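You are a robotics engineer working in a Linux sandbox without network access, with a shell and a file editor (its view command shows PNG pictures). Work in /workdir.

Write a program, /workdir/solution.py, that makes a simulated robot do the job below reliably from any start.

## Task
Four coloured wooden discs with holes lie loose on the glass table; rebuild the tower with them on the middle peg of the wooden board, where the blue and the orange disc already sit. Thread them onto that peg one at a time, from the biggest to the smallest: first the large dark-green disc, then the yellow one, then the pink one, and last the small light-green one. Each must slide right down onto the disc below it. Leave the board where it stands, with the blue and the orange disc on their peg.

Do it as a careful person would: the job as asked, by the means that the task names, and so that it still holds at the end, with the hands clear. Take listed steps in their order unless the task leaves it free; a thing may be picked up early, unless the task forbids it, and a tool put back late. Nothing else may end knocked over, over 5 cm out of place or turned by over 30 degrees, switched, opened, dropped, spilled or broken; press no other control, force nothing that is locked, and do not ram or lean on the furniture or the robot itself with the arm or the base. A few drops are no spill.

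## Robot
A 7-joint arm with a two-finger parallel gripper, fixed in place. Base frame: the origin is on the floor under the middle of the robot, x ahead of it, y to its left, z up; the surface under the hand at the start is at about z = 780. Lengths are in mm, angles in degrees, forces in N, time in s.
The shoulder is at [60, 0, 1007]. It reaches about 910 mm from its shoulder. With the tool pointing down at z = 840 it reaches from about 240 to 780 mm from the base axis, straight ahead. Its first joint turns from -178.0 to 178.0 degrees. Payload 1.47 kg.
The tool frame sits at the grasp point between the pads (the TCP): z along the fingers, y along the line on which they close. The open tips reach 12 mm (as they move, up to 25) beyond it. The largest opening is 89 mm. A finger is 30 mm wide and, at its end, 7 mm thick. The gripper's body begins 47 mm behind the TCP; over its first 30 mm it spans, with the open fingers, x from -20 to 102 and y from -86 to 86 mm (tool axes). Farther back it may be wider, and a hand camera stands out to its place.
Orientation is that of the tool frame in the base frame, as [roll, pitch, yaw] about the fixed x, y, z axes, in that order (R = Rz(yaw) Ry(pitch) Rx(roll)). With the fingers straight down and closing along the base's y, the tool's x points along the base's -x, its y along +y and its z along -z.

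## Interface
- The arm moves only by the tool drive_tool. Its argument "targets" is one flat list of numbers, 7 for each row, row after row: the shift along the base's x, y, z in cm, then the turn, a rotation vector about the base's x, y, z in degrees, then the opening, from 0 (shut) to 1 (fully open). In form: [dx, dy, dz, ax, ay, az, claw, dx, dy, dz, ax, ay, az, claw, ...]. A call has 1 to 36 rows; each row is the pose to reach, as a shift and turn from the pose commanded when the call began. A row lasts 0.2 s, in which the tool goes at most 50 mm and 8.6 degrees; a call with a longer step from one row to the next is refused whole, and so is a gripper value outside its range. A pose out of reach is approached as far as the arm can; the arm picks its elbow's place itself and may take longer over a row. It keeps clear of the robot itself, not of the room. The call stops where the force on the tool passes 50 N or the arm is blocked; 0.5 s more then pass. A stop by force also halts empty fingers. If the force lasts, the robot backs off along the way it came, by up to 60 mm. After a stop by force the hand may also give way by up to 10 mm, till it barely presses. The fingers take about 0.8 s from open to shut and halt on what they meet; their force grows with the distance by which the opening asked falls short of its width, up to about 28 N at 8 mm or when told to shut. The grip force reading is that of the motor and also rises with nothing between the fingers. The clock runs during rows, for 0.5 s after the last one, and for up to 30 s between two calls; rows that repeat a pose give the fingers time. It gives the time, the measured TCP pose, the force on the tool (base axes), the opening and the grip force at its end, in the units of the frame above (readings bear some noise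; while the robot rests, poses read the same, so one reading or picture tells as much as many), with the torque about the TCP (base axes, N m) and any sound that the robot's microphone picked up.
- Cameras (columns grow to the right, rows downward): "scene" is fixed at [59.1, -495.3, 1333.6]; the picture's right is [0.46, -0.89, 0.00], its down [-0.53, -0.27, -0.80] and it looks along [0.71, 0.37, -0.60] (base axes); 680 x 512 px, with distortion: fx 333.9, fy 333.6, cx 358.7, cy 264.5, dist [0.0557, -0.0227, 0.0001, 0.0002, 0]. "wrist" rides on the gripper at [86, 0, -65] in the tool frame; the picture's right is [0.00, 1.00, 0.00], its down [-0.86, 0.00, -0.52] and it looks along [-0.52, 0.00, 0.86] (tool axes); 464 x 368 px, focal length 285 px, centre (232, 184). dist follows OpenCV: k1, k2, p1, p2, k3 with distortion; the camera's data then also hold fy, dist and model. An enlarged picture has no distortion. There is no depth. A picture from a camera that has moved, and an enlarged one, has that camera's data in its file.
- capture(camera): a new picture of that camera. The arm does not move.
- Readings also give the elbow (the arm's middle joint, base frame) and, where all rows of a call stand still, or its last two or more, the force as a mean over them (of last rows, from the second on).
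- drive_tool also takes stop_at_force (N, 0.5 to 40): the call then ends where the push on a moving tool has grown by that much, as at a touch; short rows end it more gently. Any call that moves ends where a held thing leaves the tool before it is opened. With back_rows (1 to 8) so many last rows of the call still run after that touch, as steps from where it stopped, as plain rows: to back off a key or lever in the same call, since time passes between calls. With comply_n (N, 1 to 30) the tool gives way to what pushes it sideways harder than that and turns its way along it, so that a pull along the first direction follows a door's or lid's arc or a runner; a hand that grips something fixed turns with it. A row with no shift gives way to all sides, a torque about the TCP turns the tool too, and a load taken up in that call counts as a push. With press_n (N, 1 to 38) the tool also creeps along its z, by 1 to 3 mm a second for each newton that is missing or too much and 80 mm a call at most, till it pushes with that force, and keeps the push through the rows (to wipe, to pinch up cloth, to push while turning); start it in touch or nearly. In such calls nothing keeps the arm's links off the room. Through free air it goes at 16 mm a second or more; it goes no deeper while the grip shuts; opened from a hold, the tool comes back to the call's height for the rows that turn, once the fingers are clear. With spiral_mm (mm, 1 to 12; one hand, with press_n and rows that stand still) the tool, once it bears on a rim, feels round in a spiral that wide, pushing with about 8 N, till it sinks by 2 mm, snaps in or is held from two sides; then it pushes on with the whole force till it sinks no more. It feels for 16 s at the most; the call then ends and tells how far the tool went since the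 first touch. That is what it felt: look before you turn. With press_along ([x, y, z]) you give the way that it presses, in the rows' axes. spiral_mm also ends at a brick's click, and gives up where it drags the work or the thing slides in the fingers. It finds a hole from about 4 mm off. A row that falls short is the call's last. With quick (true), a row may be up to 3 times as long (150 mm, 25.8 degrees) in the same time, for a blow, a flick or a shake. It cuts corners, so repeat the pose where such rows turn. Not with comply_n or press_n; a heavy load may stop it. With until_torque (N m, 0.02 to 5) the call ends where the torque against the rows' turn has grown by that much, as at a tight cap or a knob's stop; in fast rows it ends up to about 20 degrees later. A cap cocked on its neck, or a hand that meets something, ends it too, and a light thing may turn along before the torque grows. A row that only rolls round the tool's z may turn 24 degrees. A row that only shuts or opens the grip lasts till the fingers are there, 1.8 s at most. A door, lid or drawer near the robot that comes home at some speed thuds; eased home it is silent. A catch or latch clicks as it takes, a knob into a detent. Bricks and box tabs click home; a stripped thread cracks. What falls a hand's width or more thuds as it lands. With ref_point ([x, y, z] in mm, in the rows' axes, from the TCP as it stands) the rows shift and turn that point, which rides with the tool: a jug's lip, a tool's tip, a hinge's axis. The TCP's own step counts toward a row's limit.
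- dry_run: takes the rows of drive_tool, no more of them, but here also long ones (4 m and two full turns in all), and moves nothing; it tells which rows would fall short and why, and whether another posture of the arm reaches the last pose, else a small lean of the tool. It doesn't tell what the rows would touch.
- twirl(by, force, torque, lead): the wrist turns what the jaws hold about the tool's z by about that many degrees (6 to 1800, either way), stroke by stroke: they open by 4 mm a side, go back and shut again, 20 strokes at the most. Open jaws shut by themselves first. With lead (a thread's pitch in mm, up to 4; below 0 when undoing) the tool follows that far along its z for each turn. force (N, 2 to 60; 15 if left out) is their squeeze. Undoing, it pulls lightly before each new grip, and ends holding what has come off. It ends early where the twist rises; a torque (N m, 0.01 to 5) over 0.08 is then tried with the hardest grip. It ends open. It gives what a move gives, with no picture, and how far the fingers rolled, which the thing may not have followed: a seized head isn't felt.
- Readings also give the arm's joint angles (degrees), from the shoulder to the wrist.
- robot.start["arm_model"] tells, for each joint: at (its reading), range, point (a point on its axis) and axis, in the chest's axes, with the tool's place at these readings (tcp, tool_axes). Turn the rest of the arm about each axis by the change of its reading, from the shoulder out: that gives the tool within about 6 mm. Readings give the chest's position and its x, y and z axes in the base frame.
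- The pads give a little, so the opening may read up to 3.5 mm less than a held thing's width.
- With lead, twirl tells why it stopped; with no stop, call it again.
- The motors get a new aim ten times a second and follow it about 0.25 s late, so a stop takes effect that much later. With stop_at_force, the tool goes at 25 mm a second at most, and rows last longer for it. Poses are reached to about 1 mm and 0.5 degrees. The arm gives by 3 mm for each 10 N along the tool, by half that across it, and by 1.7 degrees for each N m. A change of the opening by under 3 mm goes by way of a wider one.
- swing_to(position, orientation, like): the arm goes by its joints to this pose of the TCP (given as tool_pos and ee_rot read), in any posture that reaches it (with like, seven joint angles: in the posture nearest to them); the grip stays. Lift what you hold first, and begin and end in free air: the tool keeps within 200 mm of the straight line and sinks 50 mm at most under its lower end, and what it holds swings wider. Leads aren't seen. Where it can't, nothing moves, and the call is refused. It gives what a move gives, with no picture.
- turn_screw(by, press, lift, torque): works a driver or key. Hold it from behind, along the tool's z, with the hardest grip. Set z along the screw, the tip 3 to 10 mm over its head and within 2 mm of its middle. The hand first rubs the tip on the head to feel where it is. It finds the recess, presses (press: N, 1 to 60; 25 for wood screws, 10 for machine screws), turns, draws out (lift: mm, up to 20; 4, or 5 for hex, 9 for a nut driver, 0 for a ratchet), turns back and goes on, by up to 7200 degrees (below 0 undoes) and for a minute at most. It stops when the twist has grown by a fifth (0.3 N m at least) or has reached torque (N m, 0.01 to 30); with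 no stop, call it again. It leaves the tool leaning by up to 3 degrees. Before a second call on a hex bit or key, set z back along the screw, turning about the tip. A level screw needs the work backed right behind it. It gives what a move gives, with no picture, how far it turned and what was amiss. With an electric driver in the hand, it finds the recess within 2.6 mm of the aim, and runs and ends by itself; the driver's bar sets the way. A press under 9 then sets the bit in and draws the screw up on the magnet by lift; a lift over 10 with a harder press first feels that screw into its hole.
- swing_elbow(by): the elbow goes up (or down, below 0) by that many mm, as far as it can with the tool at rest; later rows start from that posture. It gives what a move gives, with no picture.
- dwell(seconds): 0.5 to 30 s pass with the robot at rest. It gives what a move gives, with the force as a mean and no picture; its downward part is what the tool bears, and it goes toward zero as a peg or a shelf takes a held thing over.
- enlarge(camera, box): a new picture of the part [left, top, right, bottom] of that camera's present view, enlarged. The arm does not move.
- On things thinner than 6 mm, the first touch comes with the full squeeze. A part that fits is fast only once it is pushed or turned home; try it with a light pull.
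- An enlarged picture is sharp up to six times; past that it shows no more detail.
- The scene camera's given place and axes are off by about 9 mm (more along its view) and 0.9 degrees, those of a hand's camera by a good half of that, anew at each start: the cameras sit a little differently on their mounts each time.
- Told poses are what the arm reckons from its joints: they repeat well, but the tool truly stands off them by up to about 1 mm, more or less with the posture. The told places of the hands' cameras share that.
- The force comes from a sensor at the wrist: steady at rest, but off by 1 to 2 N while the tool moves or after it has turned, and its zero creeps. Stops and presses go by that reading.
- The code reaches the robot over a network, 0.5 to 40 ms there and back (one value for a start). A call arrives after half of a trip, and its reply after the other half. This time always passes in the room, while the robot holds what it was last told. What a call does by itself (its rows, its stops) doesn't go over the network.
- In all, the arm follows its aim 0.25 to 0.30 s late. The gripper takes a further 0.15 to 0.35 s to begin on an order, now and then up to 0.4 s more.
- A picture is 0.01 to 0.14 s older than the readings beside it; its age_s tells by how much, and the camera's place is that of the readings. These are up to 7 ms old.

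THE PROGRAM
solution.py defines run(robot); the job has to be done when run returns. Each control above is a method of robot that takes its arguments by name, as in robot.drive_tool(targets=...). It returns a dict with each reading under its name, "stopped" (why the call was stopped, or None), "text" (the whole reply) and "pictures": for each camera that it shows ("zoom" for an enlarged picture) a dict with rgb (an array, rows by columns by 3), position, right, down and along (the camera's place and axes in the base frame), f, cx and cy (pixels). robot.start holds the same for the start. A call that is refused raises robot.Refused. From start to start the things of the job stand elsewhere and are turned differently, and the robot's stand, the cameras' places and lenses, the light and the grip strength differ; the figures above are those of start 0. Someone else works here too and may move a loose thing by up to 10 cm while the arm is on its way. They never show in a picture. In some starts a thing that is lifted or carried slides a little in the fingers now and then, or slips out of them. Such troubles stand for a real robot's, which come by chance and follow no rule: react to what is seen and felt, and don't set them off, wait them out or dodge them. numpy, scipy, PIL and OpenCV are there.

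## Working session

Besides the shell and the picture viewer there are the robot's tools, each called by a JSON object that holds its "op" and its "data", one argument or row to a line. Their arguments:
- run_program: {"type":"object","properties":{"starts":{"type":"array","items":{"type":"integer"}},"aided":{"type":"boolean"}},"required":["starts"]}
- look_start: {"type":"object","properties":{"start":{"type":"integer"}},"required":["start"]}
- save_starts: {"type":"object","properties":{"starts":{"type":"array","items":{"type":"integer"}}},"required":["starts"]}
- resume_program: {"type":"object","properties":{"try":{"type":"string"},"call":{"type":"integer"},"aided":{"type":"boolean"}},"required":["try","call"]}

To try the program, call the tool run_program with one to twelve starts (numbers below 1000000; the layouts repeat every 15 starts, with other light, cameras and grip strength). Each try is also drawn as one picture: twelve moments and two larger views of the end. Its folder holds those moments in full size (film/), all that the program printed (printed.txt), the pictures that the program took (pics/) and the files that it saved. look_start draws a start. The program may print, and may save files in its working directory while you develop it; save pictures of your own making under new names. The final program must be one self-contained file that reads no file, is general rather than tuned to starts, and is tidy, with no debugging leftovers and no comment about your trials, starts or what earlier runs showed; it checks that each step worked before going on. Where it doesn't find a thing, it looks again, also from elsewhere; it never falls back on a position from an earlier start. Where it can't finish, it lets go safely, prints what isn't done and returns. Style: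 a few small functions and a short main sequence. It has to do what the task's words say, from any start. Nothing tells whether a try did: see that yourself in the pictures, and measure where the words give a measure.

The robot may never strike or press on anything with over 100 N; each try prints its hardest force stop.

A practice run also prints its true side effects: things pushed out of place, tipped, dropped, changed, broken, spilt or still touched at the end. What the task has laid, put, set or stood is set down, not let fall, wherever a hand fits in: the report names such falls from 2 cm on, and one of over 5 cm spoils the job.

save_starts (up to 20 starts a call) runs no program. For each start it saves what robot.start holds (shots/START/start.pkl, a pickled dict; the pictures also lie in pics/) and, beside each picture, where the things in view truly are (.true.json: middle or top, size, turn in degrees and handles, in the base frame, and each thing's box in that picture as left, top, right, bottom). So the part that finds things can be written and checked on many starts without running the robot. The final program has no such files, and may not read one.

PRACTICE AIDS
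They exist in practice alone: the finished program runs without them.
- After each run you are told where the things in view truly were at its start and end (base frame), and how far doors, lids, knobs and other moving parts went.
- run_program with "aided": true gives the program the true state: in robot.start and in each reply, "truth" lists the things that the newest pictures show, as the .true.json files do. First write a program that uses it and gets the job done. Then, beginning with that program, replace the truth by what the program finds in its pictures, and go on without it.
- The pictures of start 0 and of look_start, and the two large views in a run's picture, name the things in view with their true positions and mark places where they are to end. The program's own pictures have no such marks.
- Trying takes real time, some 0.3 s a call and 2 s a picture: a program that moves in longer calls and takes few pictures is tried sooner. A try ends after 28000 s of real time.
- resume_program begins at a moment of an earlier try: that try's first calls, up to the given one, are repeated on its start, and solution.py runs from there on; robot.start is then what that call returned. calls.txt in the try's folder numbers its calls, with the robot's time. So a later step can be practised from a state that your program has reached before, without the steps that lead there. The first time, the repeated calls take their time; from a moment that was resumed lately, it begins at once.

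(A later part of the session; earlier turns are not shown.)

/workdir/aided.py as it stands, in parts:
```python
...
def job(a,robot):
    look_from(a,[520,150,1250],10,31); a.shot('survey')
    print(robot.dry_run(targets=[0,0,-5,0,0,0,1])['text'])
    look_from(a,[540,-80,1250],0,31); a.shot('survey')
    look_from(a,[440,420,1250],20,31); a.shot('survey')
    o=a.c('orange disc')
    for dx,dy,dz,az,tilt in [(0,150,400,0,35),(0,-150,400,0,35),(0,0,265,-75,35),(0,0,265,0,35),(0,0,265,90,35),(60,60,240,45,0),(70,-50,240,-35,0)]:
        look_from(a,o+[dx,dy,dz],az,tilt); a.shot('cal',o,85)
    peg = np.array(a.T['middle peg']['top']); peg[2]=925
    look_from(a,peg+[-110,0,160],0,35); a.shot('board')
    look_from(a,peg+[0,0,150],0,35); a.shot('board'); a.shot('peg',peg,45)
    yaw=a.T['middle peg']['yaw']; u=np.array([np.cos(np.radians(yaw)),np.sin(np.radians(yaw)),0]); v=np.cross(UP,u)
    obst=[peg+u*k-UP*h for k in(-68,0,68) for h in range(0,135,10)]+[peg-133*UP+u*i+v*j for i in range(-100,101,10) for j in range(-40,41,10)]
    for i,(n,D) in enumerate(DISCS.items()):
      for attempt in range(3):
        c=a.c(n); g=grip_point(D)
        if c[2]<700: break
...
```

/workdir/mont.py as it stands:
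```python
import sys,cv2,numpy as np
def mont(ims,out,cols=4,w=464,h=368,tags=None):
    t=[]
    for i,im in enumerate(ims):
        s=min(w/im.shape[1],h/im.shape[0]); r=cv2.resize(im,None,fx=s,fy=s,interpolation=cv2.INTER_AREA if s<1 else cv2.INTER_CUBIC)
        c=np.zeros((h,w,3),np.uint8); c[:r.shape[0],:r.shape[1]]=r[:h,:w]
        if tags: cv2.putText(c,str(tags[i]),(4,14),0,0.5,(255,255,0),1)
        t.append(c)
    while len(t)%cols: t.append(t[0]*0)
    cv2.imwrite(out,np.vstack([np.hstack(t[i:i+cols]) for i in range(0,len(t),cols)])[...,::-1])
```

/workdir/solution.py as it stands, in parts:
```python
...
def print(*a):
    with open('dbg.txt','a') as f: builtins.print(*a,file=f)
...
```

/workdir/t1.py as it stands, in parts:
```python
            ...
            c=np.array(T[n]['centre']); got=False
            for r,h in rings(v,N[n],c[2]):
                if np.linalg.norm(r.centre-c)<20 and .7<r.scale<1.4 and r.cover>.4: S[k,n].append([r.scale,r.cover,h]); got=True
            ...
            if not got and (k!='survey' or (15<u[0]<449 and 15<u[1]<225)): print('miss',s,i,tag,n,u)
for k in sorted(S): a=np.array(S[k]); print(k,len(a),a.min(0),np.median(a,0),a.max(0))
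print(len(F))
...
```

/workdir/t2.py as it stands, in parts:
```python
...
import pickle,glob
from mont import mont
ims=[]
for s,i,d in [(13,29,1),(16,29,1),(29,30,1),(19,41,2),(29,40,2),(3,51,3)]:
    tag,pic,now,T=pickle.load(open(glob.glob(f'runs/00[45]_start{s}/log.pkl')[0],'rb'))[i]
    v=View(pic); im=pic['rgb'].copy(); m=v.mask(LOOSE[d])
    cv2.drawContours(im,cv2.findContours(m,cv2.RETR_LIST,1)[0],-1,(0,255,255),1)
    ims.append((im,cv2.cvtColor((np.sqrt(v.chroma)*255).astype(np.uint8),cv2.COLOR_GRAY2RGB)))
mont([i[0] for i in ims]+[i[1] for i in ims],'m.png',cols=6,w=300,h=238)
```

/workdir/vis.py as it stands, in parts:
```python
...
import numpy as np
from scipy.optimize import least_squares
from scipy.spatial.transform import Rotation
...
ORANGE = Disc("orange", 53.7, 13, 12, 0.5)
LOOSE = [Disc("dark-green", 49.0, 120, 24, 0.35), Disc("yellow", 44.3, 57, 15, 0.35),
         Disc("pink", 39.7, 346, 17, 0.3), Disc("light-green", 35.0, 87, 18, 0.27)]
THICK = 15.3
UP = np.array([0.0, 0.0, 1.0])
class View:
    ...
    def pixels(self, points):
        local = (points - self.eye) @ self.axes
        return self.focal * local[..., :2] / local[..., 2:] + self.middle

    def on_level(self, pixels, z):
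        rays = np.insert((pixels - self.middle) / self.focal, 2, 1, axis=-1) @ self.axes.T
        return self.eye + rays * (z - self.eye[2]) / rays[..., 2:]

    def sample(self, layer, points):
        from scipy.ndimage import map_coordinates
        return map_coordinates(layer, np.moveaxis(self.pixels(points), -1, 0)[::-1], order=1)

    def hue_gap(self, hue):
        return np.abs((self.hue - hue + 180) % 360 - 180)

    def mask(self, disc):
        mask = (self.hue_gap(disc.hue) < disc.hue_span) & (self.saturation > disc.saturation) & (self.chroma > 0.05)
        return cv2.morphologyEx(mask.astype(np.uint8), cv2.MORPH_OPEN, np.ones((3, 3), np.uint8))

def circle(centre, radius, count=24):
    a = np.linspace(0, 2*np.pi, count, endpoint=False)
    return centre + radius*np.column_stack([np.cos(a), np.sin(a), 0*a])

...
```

View /workdir/m.png

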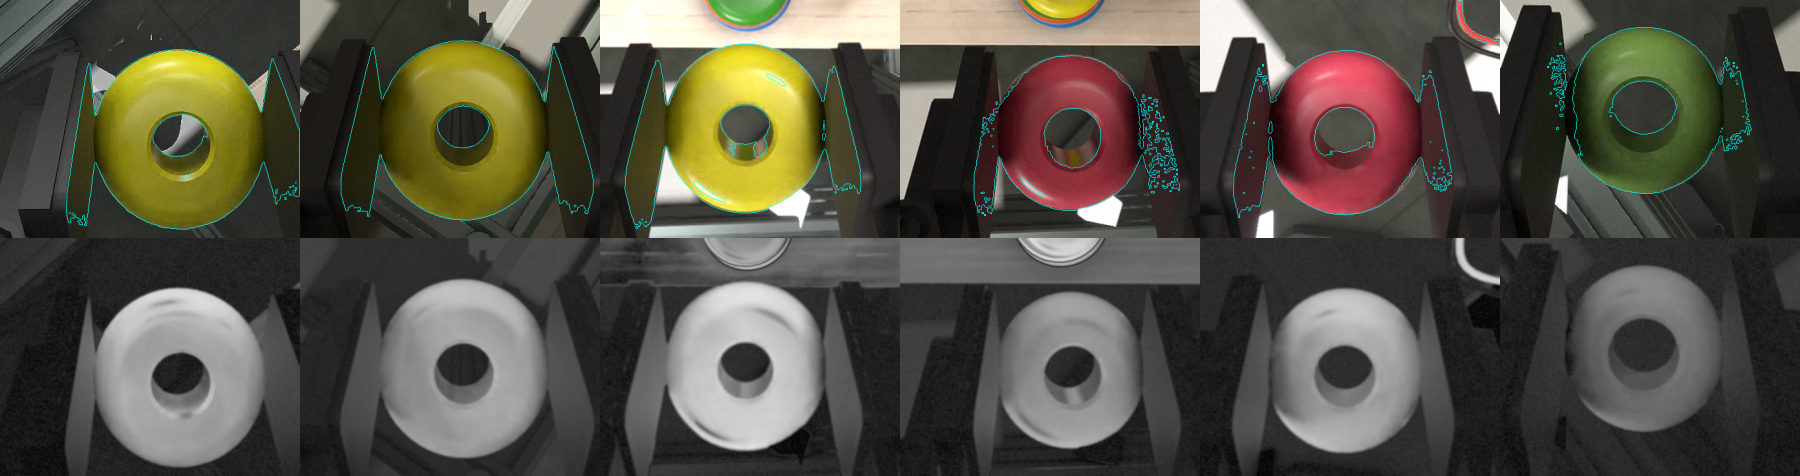

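```bash
cd /workdir; python - <<'EOF'
s=open('vis.py').read()
s=s[:s.index("def circle(")].replace("        from scipy.ndimage import map_coordinates\n","").replace("from scipy.optimize","from scipy.ndimage import map_coordinates\nfrom scipy.optimize")
s+='''
    def tint(self, disc):
        return self.chroma * np.clip(1 - (self.hue_gap(disc.hue) / 50) ** 2, 0, 1)


Ring = namedtuple("Ring", "centre scale cover")

def heading(degrees):
    angle = np.radians(degrees)
    return np.stack([np.cos(angle), np.sin(angle), 0 * angle], axis=-1)

def rough_circle(points, disc):
    """The circle of about the disc's size that most of the outline's points lie on."""
    a, b, c = points[np.random.default_rng(0).integers(len(points), size=(3, 300)), :2] @ [1, 1j]
    with np.errstate(all="ignore"):
        ratio = (c - a) / (b - a)
        centres = a + (b - a) * (ratio - abs(ratio) ** 2) / (2j * ratio.imag)
        radii = abs(a - centres)
        votes = (abs(abs(points[:, None, :2] @ [1, 1j] - centres) - radii) < 1).sum(0)
    votes[~(abs(2 * radii / disc.diameter - 1.05) < 0.35)] = 0
    best = votes.argmax()
    return [centres[best].real, centres[best].imag, radii[best]] if votes[best] >= 15 else None

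def edges(view, layer, centre, spokes, start, end):
    """Where the layer falls off most steeply along each spoke."""
    reach = np.linspace(start, end, 61)
    profiles = view.sample(layer, centre + spokes[:, None] * reach[:, None])
    falls = np.clip(profiles[:, :-4] - profiles[:, 4:], 1e-6, None) ** 4
    return centre + spokes * (falls @ reach[2:-2] / falls.sum(1))[:, None]

def fit_ring(view, disc, z, guess):
    grain = (view.eye[2] - z) / view.focal
    band = 1.5 + 2.5 * grain
    spokes = heading(np.arange(0, 360, 5.0))
    rim = edges(view, view.tint(disc), np.append(guess[:2], z), spokes, guess[2] - band, guess[2] + band)
    bulge = THICK / 2 * (np.hypot(1, ((rim - view.eye) * spokes).sum(1) / (view.eye[2] - z)) - 1)
    fit = least_squares(lambda c: np.linalg.norm(rim[:, :2] - c[:2], axis=1) - bulge - c[2], guess,
                        loss="cauchy", f_scale=0.5 * grain)
    cover = np.mean(np.abs(fit.fun) < 0.5 + 0.3 * grain)
    return Ring(np.append(fit.x[:2], z), 2 * fit.x[2] / disc.diameter, cover)

def rings(view, disc, z):
    contours, _ = cv2.findContours(view.mask(disc), cv2.RETR_EXTERNAL, cv2.CHAIN_APPROX_NONE)
    guesses = [rough_circle(view.on_level(c[:, 0], z), disc) for c in contours if len(c) >= 30]
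    return [fit_ring(view, disc, z, guess) for guess in guesses if guess]

def hole(view,disc,r):
    sp=heading(np.arange(0,360,15.)); t=view.tint(disc)
    return np.median(view.sample(t,r.centre+2.5*sp))/np.median(view.sample(t,r.centre+sp*r.scale*disc.diameter*.36))
def by_size(view,r): return view.eye+(r.centre-view.eye)/r.scale
'''
open('vis.py','w').write(s)
s=open('t1.py').read().replace("for r,h in rings(v,N[n],c[2]):","for r in rings(v,N[n],c[2]):\n                h=hole(v,N[n],r)").replace("in sorted(S):","in sorted(k for k in S if k[0] in('lift','near','survey','placed','hover')):").replace(":12]",":6]")
open('t1.py','w').write(s)
EOF
python t1.py
cat > t3.py <<'EOF'
from vis import *
from aided import grip_point,frame
import pickle,glob,collections
np.set_printoptions(precision=2,suppress=True,linewidth=170)
N=dict(zip(['large green disc','yellow disc','pink disc','small green disc'],LOOSE))
S=collections.defaultdict(list); M={}
def best(v,d,z): return max(rings(v,d,z),key=lambda r:r.cover)
for f in sorted(glob.glob('runs/00[45]_*/log.pkl')):
    L=pickle.load(open(f,'rb')); s=int(f.split('start')[1].split('/')[0])
    vs=[View(l[1]) for l in L if l[0]=='cal']
    loc=np.array([(by_size(v,best(v,ORANGE,815))-v.eye)@v.axes for v in vs])
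    def misfit(x):
        pred=np.array([(x[6:9]-v.eye)@v.axes-x[:3] for v in vs])@Rotation.from_rotvec(x[3:6],degrees=True).as_matrix()
        return np.r_[((pred-loc*pred[:,2:]/loc[:,2:])[:,:2]/.4).ravel(),(pred[:,2]-loc[:,2]*x[9])/1.0,x[:3]/[5,5,8],x[3:6]/.5,(x[9]-1)/.02]
    r=least_squares(misfit,np.r_[np.zeros(6),500,150,815,1]); M[s]=m=r.x[:6]
    print(s,r.x[:6],r.x[6:9]-L[3][3]['orange disc']['centre'],round(r.x[9],4),round(np.abs(r.fun[:14]).max()*.4,2),round(np.abs(r.fun[14:21]).max(),2))
    for tag,pic,now,T in L:
        k=tag.split()[0]; n=tag[len(k)+1:]
        if k in('hoverz','low','lift','near','placed'):
            v=View(pic,m); c=np.array(T[n]['centre']); 
            if k in('hoverz','low'): c[2]=787.6
            q=best(v,N[n],c[2]); R=Rotation.from_euler('z',now['ee_rot'][2],degrees=True).as_matrix()
            S[k,n].append(np.r_[((q.centre-c)@R)[:2],(by_size(v,q)-c)@R,q.scale*N[n].diameter])
for k in sorted(S): a=np.array(S[k]); print(k,a.mean(0),a.std(0))
pickle.dump(M,open('M.pkl','wb'))
EOF
python t3.py
```

```text
miss 21 51 lift small green disc small green disc [242.73 188.28]
('hover', 'large green disc') 15 [0.94 1.   0.  ] [0.98 1.   0.04] [1.01 1.   0.08]
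('hover', 'pink disc') 15 [0.95 1.   0.  ] [0.99 1.   0.  ] [1.02 1.   0.02]
('hover', 'small green disc') 15 [0.94 1.   0.  ] [0.98 1.   0.08] [1.  1.  0.1]
('hover', 'yellow disc') 15 [0.94 1.   0.  ] [0.98 1.   0.02] [1.   1.   0.07]
('lift', 'large green disc') 16 [0.82 0.4  0.  ] [0.99 0.79 0.05] [1.05 0.88 1.31]
('lift', 'pink disc') 26 [0.83 0.43 0.  ] [1.01 0.76 0.  ] [1.3  0.85  inf]
('lift', 'small green disc') 22 [0.81 0.42 0.  ] [0.98 0.74 0.11] [1.32 0.88 3.66]
('lift', 'yellow disc') 15 [0.91 0.79 0.  ] [0.98 0.88 0.  ] [1.06 0.92 0.08]
('near', 'large green disc') 16 [0.9 0.4 0. ] [0.99 0.77 0.05] [1.15 0.85 4.82]
('near', 'pink disc') 26 [0.75 0.43 0.  ] [1.   0.78 0.  ] [1.39 0.89 6.05]
('near', 'small green disc') 25 [0.8  0.42 0.  ] [0.98 0.74 0.11] [1.29 0.89 9.79]
('near', 'yellow disc') 19 [0.9  0.53 0.  ] [1.   0.79 0.04] [ 1.24  0.83 19.58]
('placed', 'large green disc') 15 [0.94 0.9  0.  ] [0.98 0.9  0.  ] [1.01 0.92 0.  ]
('placed', 'pink disc') 15 [0.93 0.92 0.07] [0.98 0.94 0.18] [1.03 0.97 0.24]
('placed', 'small green disc') 36 [0.72 0.43 0.  ] [0.98 0.62 1.25] [1.37 1.    inf]
('placed', 'yellow disc') 15 [0.94 0.92 0.39] [0.99 0.94 0.42] [1.03 0.99 0.49]
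('survey', 'large green disc') 33 [0.91 0.81 0.  ] [0.98 1.   0.2 ] [1.   1.   0.85]
('survey', 'orange disc') 44 [0.92 0.61 0.22] [0.95 0.9  0.43] [0.98 1.   1.58]
('survey', 'pink disc') 26 [0.91 0.64  nan] [0.99 1.    nan] [1.03 1.    nan]
('survey', 'small green disc') 30 [0.92 0.68 0.03] [0.97 1.   0.22] [1.01 1.   0.77]
('survey', 'yellow disc') 29 [0.87 0.47 0.07] [0.98 1.   0.21] [1.02 1.   0.74]
257
13 0 survey orange disc [ 72. 279.  23.] 0.89 0.51 0.0
13 0 survey orange disc [ 90. 231.  23.] 1.26 0.6 nan
13 2 survey yellow disc [204. 368.  -4.] 1.28 0.72 nan
13 2 survey orange disc [ 87. 299.  23.] 1.46 0.51 nan
13 2 survey orange disc [191. 360.  23.] 0.91 0.83 1.01
13 27 pre yellow disc [-124. -145.   -4.] 1.02 0.68 nan
13 [-6.75 -1.43  6.66  0.07  0.12  0.45] [-1.38 -0.75  0.37] 0.9821 0.24 0.55
3 [ 1.86  3.91  8.63 -0.31 -0.26 -0.4 ] [0.83 0.62 0.47] 0.9835 0.25 0.86
7 [-0.24 -2.39 -9.76 -0.12  0.48  0.06] [-0.59 -0.87  0.12] 0.9802 0.34 0.76
15 [-1.42 -4.27  2.83  0.04 -0.35  0.02] [-0.26 -1.15  0.73] 0.9791 0.36 0.76
16 [-0.49  0.68  6.53 -0.09 -0.96  0.6 ] [ 0.66 -0.27 -0.22] 0.9866 0.23 0.56
17 [ 6.34 -2.14  0.04  0.22  0.13 -0.02] [-0.24 -0.59 -0.45] 0.9846 0.12 0.39
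19 [-3.53 -4.41 -5.97 -0.23 -0.63  0.35] [ 0.67  0.14 -0.4 ] 0.9863 0.23 0.47
20 [-3.5  -5.62  3.6   0.14 -0.24  0.23] [ 0.96 -0.07  0.53] 0.9825 0.21 0.71
21 [ 3.18  1.84 -8.61 -0.21  0.1   0.03] [-1.05  0.38  0.36] 0.9822 0.32 0.44
23 [ 0.05  3.85 -0.51 -0.31 -0.18 -0.17] [-0.36  1.14  0.09] 0.9833 0.13 0.5
24 [ 2.   -1.11  5.04 -0.26 -0.6   0.13] [-0.89 -0.88 -0.19] 0.9854 0.21 0.38
25 [ 1.83  3.25 -4.45  0.29  0.28  0.36] [ 0.92 -0.32  0.43] 0.9819 0.26 0.54
26 [-6.17 -4.85 -1.92  0.03  0.03  0.01] [ 0.39 -1.07 -0.12] 0.9836 0.19 0.6
27 [-3.52 -0.02  1.23 -0.56  0.48 -0.4 ] [-1.08 -1.28  0.1 ] 0.9824 0.31 0.69
29 [ 1.05 -1.31  1.13 -0.12  0.15  0.16] [-1.44  0.86 -0.77] 0.981 0.24 0.84
('hoverz', 'large green disc') [-0.23  0.1  -0.71  0.08 -4.25 48.3 ] [0.68 0.93 0.67 0.94 0.46 0.07]
('hoverz', 'pink disc') [ 0.06 -0.06 -0.42 -0.08 -4.34 39.12] [0.75 0.88 0.81 0.91 0.53 0.07]
('hoverz', 'small green disc') [ 0.14  0.23 -0.69  0.21 -7.54 34.13] [0.8  0.74 0.86 0.78 0.51 0.05]
('hoverz', 'yellow disc') [ 0.27  0.13 -0.26  0.12 -4.78 43.59] [0.71 0.94 0.7  0.95 0.6  0.09]
('lift', 'large green disc') [ 0.21  0.43 -0.34  0.42 -2.09 48.18] [0.63 0.83 0.62 0.85 0.87 0.34]
('lift', 'pink disc') [ 9.17 -8.04  9.05 -9.15 -1.94 39.24] [17.28 23.3  17.39 23.98  6.98  2.27]
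('lift', 'small green disc') [ 0.37  6.45  0.33  6.79 -0.91 35.27] [ 7.42 22.44  6.81 21.59 14.43  3.94]
('lift', 'yellow disc') [ 0.55  0.05 -0.09  0.03 -2.42 43.45] [0.61 0.94 0.57 0.96 0.74 0.24]
('low', 'large green disc') [-0.05  0.12 -0.54  0.1  -2.28 48.26] [0.57 0.96 0.56 0.98 0.5  0.16]
('low', 'pink disc') [ 0.09 -0.2  -0.43 -0.21 -2.47 39.06] [0.88 0.87 0.95 0.89 0.52 0.12]
('low', 'small green disc') [ 0.09 -0.03 -0.75 -0.05 -3.96 34.1 ] [0.76 0.73 0.83 0.77 0.57 0.12]
('low', 'yellow disc') [ 0.36  0.11 -0.15  0.1  -2.32 43.62] [0.65 0.83 0.65 0.85 0.43 0.13]
('near', 'large green disc') [ 0.01 -0.05 -0.63 -0.07 -2.32 48.09] [0.91 0.79 0.89 0.81 0.91 0.36]
('near', 'pink disc') [ 2.49 -2.83  1.92 -0.99 -0.45 40.08] [ 5.57 17.38  6.81 17.15 13.3   4.94]
('near', 'small green disc') [ 21.65  -1.72  21.64  -1.93 -11.68  32.41] [22.33  8.63 23.69  9.46 16.12  3.83]
('near', 'yellow disc') [ 0.03 -0.11 -0.58 -0.12 -2.28 43.49] [0.95 0.7  0.99 0.73 0.55 0.17]
('placed', 'large green disc') [ 0.02  0.07  1.81  0.07 -6.53 47.73] [0.92 0.73 0.88 0.76 0.8  0.15]
('placed', 'pink disc') [ 0.08  0.13  1.42  0.13 -4.31 38.93] [1.09 0.88 0.98 0.92 0.71 0.12]
('placed', 'small green disc') [ 0.12  0.18  2.25  0.17 -6.3  33.94] [0.96 0.84 0.94 0.91 0.58 0.09]
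('placed', 'yellow disc') [-0.38  0.05  0.65  0.04 -3.55 43.63] [0.97 0.59 0.87 0.61 0.72 0.13]
```

```bash
cd /workdir; python - <<'EOF'
s=open('vis.py').read()
for a,b in [("53.7","52.8"),("49.0","48.3"),("44.3","43.6"),("39.7","39.1"),("35.0","34.1")]: s=s.replace(a,b)
s=s.replace("    return centre + spokes * (falls @ reach[2:-2] / falls.sum(1))[:, None]","    clear = profiles[:, -1] < 0.6 * profiles[:, 0] - 0.01\n    return centre + spokes * (falls @ reach[2:-2] / falls.sum(1))[:, None], clear")
s=s.replace("rim = edges","rim, clear = edges").replace("np.mean(np.abs(fit.fun) < 0.5 + 0.3 * grain)","np.mean(clear & (np.abs(fit.fun) < 0.5 + 0.3 * grain))")
open('vis.py','w').write(s)
EOF
cat > t4.py <<'EOF'
from vis import *
from aided import grip_point,frame
import pickle,glob,collections
np.set_printoptions(precision=2,suppress=True,linewidth=170)
N=dict(zip(['large green disc','yellow disc','pink disc','small green disc'],LOOSE))
S=collections.defaultdict(list); M=pickle.load(open('M.pkl','rb'))
def best(v,d,z): return max(rings(v,d,z),key=lambda r:r.cover,default=None)
W=[];H=[]
def peg_tip(v,top,z):
    r=best(v,top,z); sp=heading(np.arange(0,360,10.))
    inside=cv2.fillConvexPoly(np.zeros(v.hue.shape,np.uint8),v.pixels(r.centre+sp*top.diameter*.47).astype(np.int32),1)>0
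    own=np.median((v.hue[inside]-top.hue+180)%360-180+top.hue)
    wood=inside&(v.hue_gap(33)<np.minimum(v.hue_gap(own),18))&(v.value>0.4*np.median(v.value[inside]))
    wood=cv2.morphologyEx(wood.astype(np.uint8),cv2.MORPH_CLOSE,np.ones((5,5),np.uint8))
    _,rad,_,at=cv2.minMaxLoc(cv2.GaussianBlur(cv2.distanceTransform(wood,cv2.DIST_L2,0),(0,0),1))
    return v.on_level(np.array(at),920),rad*(v.eye[2]-920)/v.focal
for f in sorted(glob.glob('runs/00[45]_*/log.pkl')):
    L=pickle.load(open(f,'rb')); s=int(f.split('start')[1].split('/')[0]); m=M[s]
    for tag,pic,now,T in L:
        k=tag.split()[0]; n=tag[len(k)+1:]; v=View(pic,m)
        if k in('peg','pegh'):
            i=list(N).index(n) if n else 0
            p,rad=peg_tip(v,([ORANGE]+LOOSE)[i],815+15.3*i)
            if k=='peg': p0=p-T['middle peg']['top']
            S[k,n].append(np.r_[(p-T['middle peg']['top']-(p0 if n else 0))[:2],rad])
        if k=='board':
            c=np.array(T['middle peg']['top']); layer=v.chroma*(v.hue_gap(32)<15)
            az=np.arange(-90,90,.5); 
            sc=np.array([v.sample(layer,c+heading(az+90)[:,None,None]*np.array([-sp,sp])[:,None,None]+UP*np.arange(30,130,5.)[:,None]).mean((1,2)) for sp in np.arange(55,80)])
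            w=np.clip(sc-.8*sc.max(),0,None); S[k,'above' if abs(v.eye[0]-c[0])<30 else 'back'].append([w.sum(0)@az/w.sum(),w.sum(1)@np.arange(55,80)/w.sum(),sc.max()/np.median(sc)])
        if k in('hoverz','low','pre','lift','near','over'):
            c=np.array(T[n]['centre']); q=best(v,N[n],c[2])
            if q is None or q.cover<.4: print('miss',s,tag,q); continue
            e=by_size(v,q)
            if k in('near','over'): S[k,n].append(np.r_[e-c,q.cover])
            sp=heading(now['ee_rot'][2]+np.array([-10,0,10,170,180,190.]))
            pts,_=edges(v,v.tint(N[n]),e,sp,9.5,0.5); w=np.median(np.linalg.norm(pts[:3]-pts[3:],axis=1))
            a=np.arctan2((v.eye-e)@sp[1],(v.eye-e)[2])
            (W if k in('hoverz','low','pre') else H).append((w,a,T[n]['tilt'],s,k,n))
for k in sorted(S): a=np.array(S[k]); print(k,a.mean(0),a.std(0),a.min(0),a.max(0))
A=np.array([x[:2] for x in W]); p=np.polyfit(np.tan(A[:,1]),A[:,0],1); print(p,np.std(A[:,0]-np.polyval(p,np.tan(A[:,1]))))
D=collections.defaultdict(list)
for w,a,t,s,k,n in H:
    al=np.arccos(w*np.cos(a)/np.hypot(*p))-np.arctan2(-p[0],p[1]); D[k,t].append(np.degrees(al-a))
for k in sorted(D): print(k,np.round(D[k] if len(D[k])<5 else np.percentile(D[k],[0,10,50,90,100]),1))
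EOF
python t4.py
```

```text
miss 16 over yellow disc Ring(centre=array([572.83,  76.04, 939.  ]), scale=np.float64(0.9416834501107266), cover=np.float64(0.25))
miss 19 over yellow disc Ring(centre=array([473.65, 173.82, 939.  ]), scale=np.float64(0.9566092754008664), cover=np.float64(0.3055555555555556))
miss 20 over yellow disc Ring(centre=array([523.21, 124.62, 939.  ]), scale=np.float64(0.960955230599802), cover=np.float64(0.2777777777777778))
miss 21 over yellow disc Ring(centre=array([470.44, 175.69, 939.  ]), scale=np.float64(0.9531992477364806), cover=np.float64(0.18055555555555555))
miss 25 over yellow disc Ring(centre=array([573.68, 124.16, 940.  ]), scale=np.float64(0.9521868598243675), cover=np.float64(0.3888888888888889))
('board', 'above') [-2.4  67.54   inf] [0.36 0.55  nan] [-3.44 66.52  8.8 ] [-1.93 68.73   inf]
('board', 'back') [-0.75 68.45  6.91] [0.99 0.66 3.82] [-2.32 66.9   4.19] [ 1.05 69.55 19.47]
('near', 'large green disc') [-0.15 -0.06 -0.54  0.76] [0.89 0.8  0.9  0.04] [-1.91 -1.15 -3.19  0.69] [1.2  1.8  0.77 0.85]
('near', 'pink disc') [-0.07 -0.11 -0.27  0.75] [0.91 0.88 0.61 0.04] [-1.38 -1.27 -1.65  0.62] [1.4  1.69 0.59 0.79]
('near', 'small green disc') [-0.07 -0.13 -0.56  0.7 ] [0.9  0.73 0.52 0.02] [-1.47 -1.24 -1.67  0.67] [1.45 1.83 0.2  0.72]
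('near', 'yellow disc') [-0.06 -0.11 -0.31  0.76] [0.99 0.72 0.51 0.02] [-1.79 -1.08 -1.51  0.72] [1.89 1.27 0.33 0.81]
('over', 'large green disc') [-0.26 -0.23 -0.87  0.79] [0.97 0.73 0.94 0.04] [-1.59 -1.68 -3.63  0.71] [1.09 1.05 0.19 0.88]
('over', 'pink disc') [-0.11 -0.1  -0.74  0.72] [0.8  0.76 0.56 0.03] [-1.36 -1.02 -2.16  0.67] [ 1.19  1.27 -0.05  0.76]
('over', 'small green disc') [-0.25 -0.27 -0.79  0.7 ] [0.97 0.7  0.4  0.03] [-1.94 -1.25 -1.76  0.64] [ 1.26  1.31 -0.15  0.76]
('over', 'yellow disc') [-0.22 -0.17 -0.1   0.71] [0.89 0.78 0.82 0.04] [-1.98 -0.91 -1.87  0.64] [1.39 1.41 1.06 0.76]
('peg', '') [0.34 0.33 5.15] [0.9  0.55 0.04] [-1.17 -0.35  5.05] [1.7  1.66 5.19]
('pegh', 'large green disc') [-0.1   0.11  5.04] [0.23 0.38 0.05] [-0.58 -0.22  4.92] [0.36 1.4  5.09]
('pegh', 'pink disc') [-0.17 -0.17  5.11] [0.38 0.53 0.04] [-1.03 -1.2   5.04] [0.25 0.91 5.21]
('pegh', 'small green disc') [-0.31 -0.1   5.15] [0.39 0.35 0.03] [-1.27 -0.9   5.06] [0.34 0.43 5.21]
('pegh', 'yellow disc') [-0.33 -0.12  5.1 ] [0.4  0.43 0.05] [-1.43 -1.22  5.01] [0.24 0.71 5.2 ]
[-12.65  15.85] 1.1643635984870702
('lift', 0) [-9.2 -4.3  4.8  5.4  5.5]
('lift', 1) [-9.3 -8.2  4.2  5.3  5.5]
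('lift', 2) [ 4.8  5.  -9.5]
('lift', 4) [5.2]
('lift', 5) [9.3]
('near', 0) [-9.8 -9.   1.   5.2  5.7]
('near', 1) [-9.7 -9.2 -8.2  5.8 12.4]
('near', 2) [  3.  -10.7 -10.5]
('near', 3) [-9.  -8.5 -7.6]
('near', 4) [5.1]
('near', 5) [9.6]
('near', 6) [13.1]
('near', 7) [5.1]
('over', 0) [-10.   -9.5  -4.5   4.6   5.8]
('over', 1) [-10.4 -10.2  -6.9   5.    5.5]
('over', 2) [ -8.9  -4.6 -10.8 -10.4]
('over', 3) [ 0.6 -2.9 -6.7]
('over', 6) [-3.7]/workdir/t4.py:30: RuntimeWarning: divide by zero encountered in scalar divide
  w=np.clip(sc-.8*sc.max(),0,None); S[k,'above' if abs(v.eye[0]-c[0])<30 else 'back'].append([w.sum(0)@az/w.sum(),w.sum(1)@np.arange(55,80)/w.sum(),sc.max()/np.median(sc)])
numpy/_core/_methods.py:190: RuntimeWarning: invalid value encountered in subtract
  x = asanyarray(arr - arrmean)
```

```bash
cd /workdir; python - <<'EOF'
s=open('t4.py').read()
s=s[:s.index("for k in sorted(S)")].replace("print('miss',s,tag,q); continue","im=pic['rgb'].copy(); cv2.drawContours(im,cv2.findContours(v.mask(N[n]),1,1)[0],-1,(0,255,255),1); IM.append(im); continue").replace("W=[];","IM=[];W=[];")
s+='''
from mont import mont
mont(IM,'m.png',cols=5,w=280,h=222)
D=collections.defaultdict(list)
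for nn in N:
  A=np.array([x[:2] for x in W if x[-1]==nn]); p=np.polyfit(np.tan(A[:,1]),A[:,0],1); print(nn,p,np.std(A[:,0]-np.polyval(p,np.tan(A[:,1]))))
  for w,a,t,s,k,n in H:
    if n!=nn or k=='over': continue
    al=np.arccos(w*np.cos(a)/np.hypot(*p))-np.arctan2(-p[0],p[1]); D[k,t].append(np.degrees(al-a))
for k in sorted(D): print(k,np.round(D[k] if len(D[k])<5 else np.percentile(D[k],[0,10,50,90,100]),1))
'''
open('t5.py','w').write(s)
EOF
python t5.py 2>/dev/null
cat > fk.py <<'EOF'
import pickle,glob,numpy as np
from scipy.spatial.transform import Rotation as Rot
M=pickle.load(open('/workdir/shots/0/start.pkl','rb'))['arm_model']
def fk(q):
    P=np.array(M['point']+[M['tcp']]); A=np.array(M['axis'])
    for i in range(7):
        R=Rot.from_rotvec(A[i]*(q[i]-M['at'][i]),degrees=True).as_matrix()
        P[i+1:]=(P[i+1:]-P[i])@R.T+P[i]; A[i+1:]=A[i+1:]@R.T
    return P+[0,0,1007]
def clear(q,c):
    P=fk(q); seg=np.linspace(P[3],P[4],30); tips=np.array([[c[0],c[1]+k,925] for k in(-68,0,68)])
    return np.linalg.norm(seg[:,None]-tips,axis=2).min()
if __name__=='__main__':
  for f in sorted(glob.glob('runs/00[45]_*/log.pkl')):
    L=pickle.load(open(f,'rb'))
    print(min((round(clear(l[2]['joint angles'],l[3]['middle peg']['top'])),l[0]) for l in L),np.abs([l[2]['joint angles'] for l in L]).max(0).round(),end='; ')
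EOF
python fk.py
```

```text
large green disc [-5.53 15.33] 0.9850253130489967
yellow disc [-13.51  16.17] 1.0528939417908785
pink disc [-19.37  16.24] 0.27444902014014266
small green disc [-13.95  15.98] 1.087396649785046
('lift', 0) [-7.4 -2.9  2.1  8.7 15.9]
('lift', 1) [-6.2 -5.3  2.3  5.3  6.8]
('lift', 2) [15.7 -7.7  3.8]
('lift', 4) [0.4]
('lift', 5) [9.1]
('near', 0) [-10.2  -9.5   0.3   5.2   5.6]
('near', 1) [-10.9 -10.2  -7.8   5.5  25.2]
('near', 2) [-8.  -9.7  2.1]
('near', 3) [-10.2  -9.6  -7.6]
('near', 4) [5.1]
('near', 5) [9.4]
('near', 6) [26.3]
('near', 7) [5.2]
(172, 'gripped large green disc') [117.  95. 100. 163. 118. 105. 129.]; (202, 'pre large green disc') [124.  95. 131. 164.  77. 107. 112.]; (179, 'gripped large green disc') [130.  82. 116. 163. 120.  85. 127.]; (205, 'down yellow disc') [110.  57. 124. 162. 103.  91. 152.]; (169, 'gripped pink disc') [169.  78. 155. 162.  96.  75. 119.]; (194, 'down large green disc') [124.  85.  95. 158.  73.  95. 144.]; (122, 'gripped large green disc') [ 93.  96. 101. 164.  78.  98. 127.]; (143, 'gripped small green disc') [175.  96. 142. 162. 108.  92. 122.]; (174, 'gripped large green disc') [128.  87. 116. 164.  84.  90. 135.]; (176, 'gripped small green disc') [176.  87. 139. 162. 112.  82. 126.]; (192, 'down large green disc') [128.  96. 128. 163.  84.  87. 129.]; (152, 'gripped large green disc') [134.  76. 107. 157.  83.  85. 123.]; (193, 'down large green disc') [130.  95. 134. 157. 105.  94. 129.]; (116, 'pre large green disc') [151. 104. 130. 163. 120.  95. 138.]; (191, 'down large green disc') [121.  91. 130. 164.  85.  84. 117.]; 
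```

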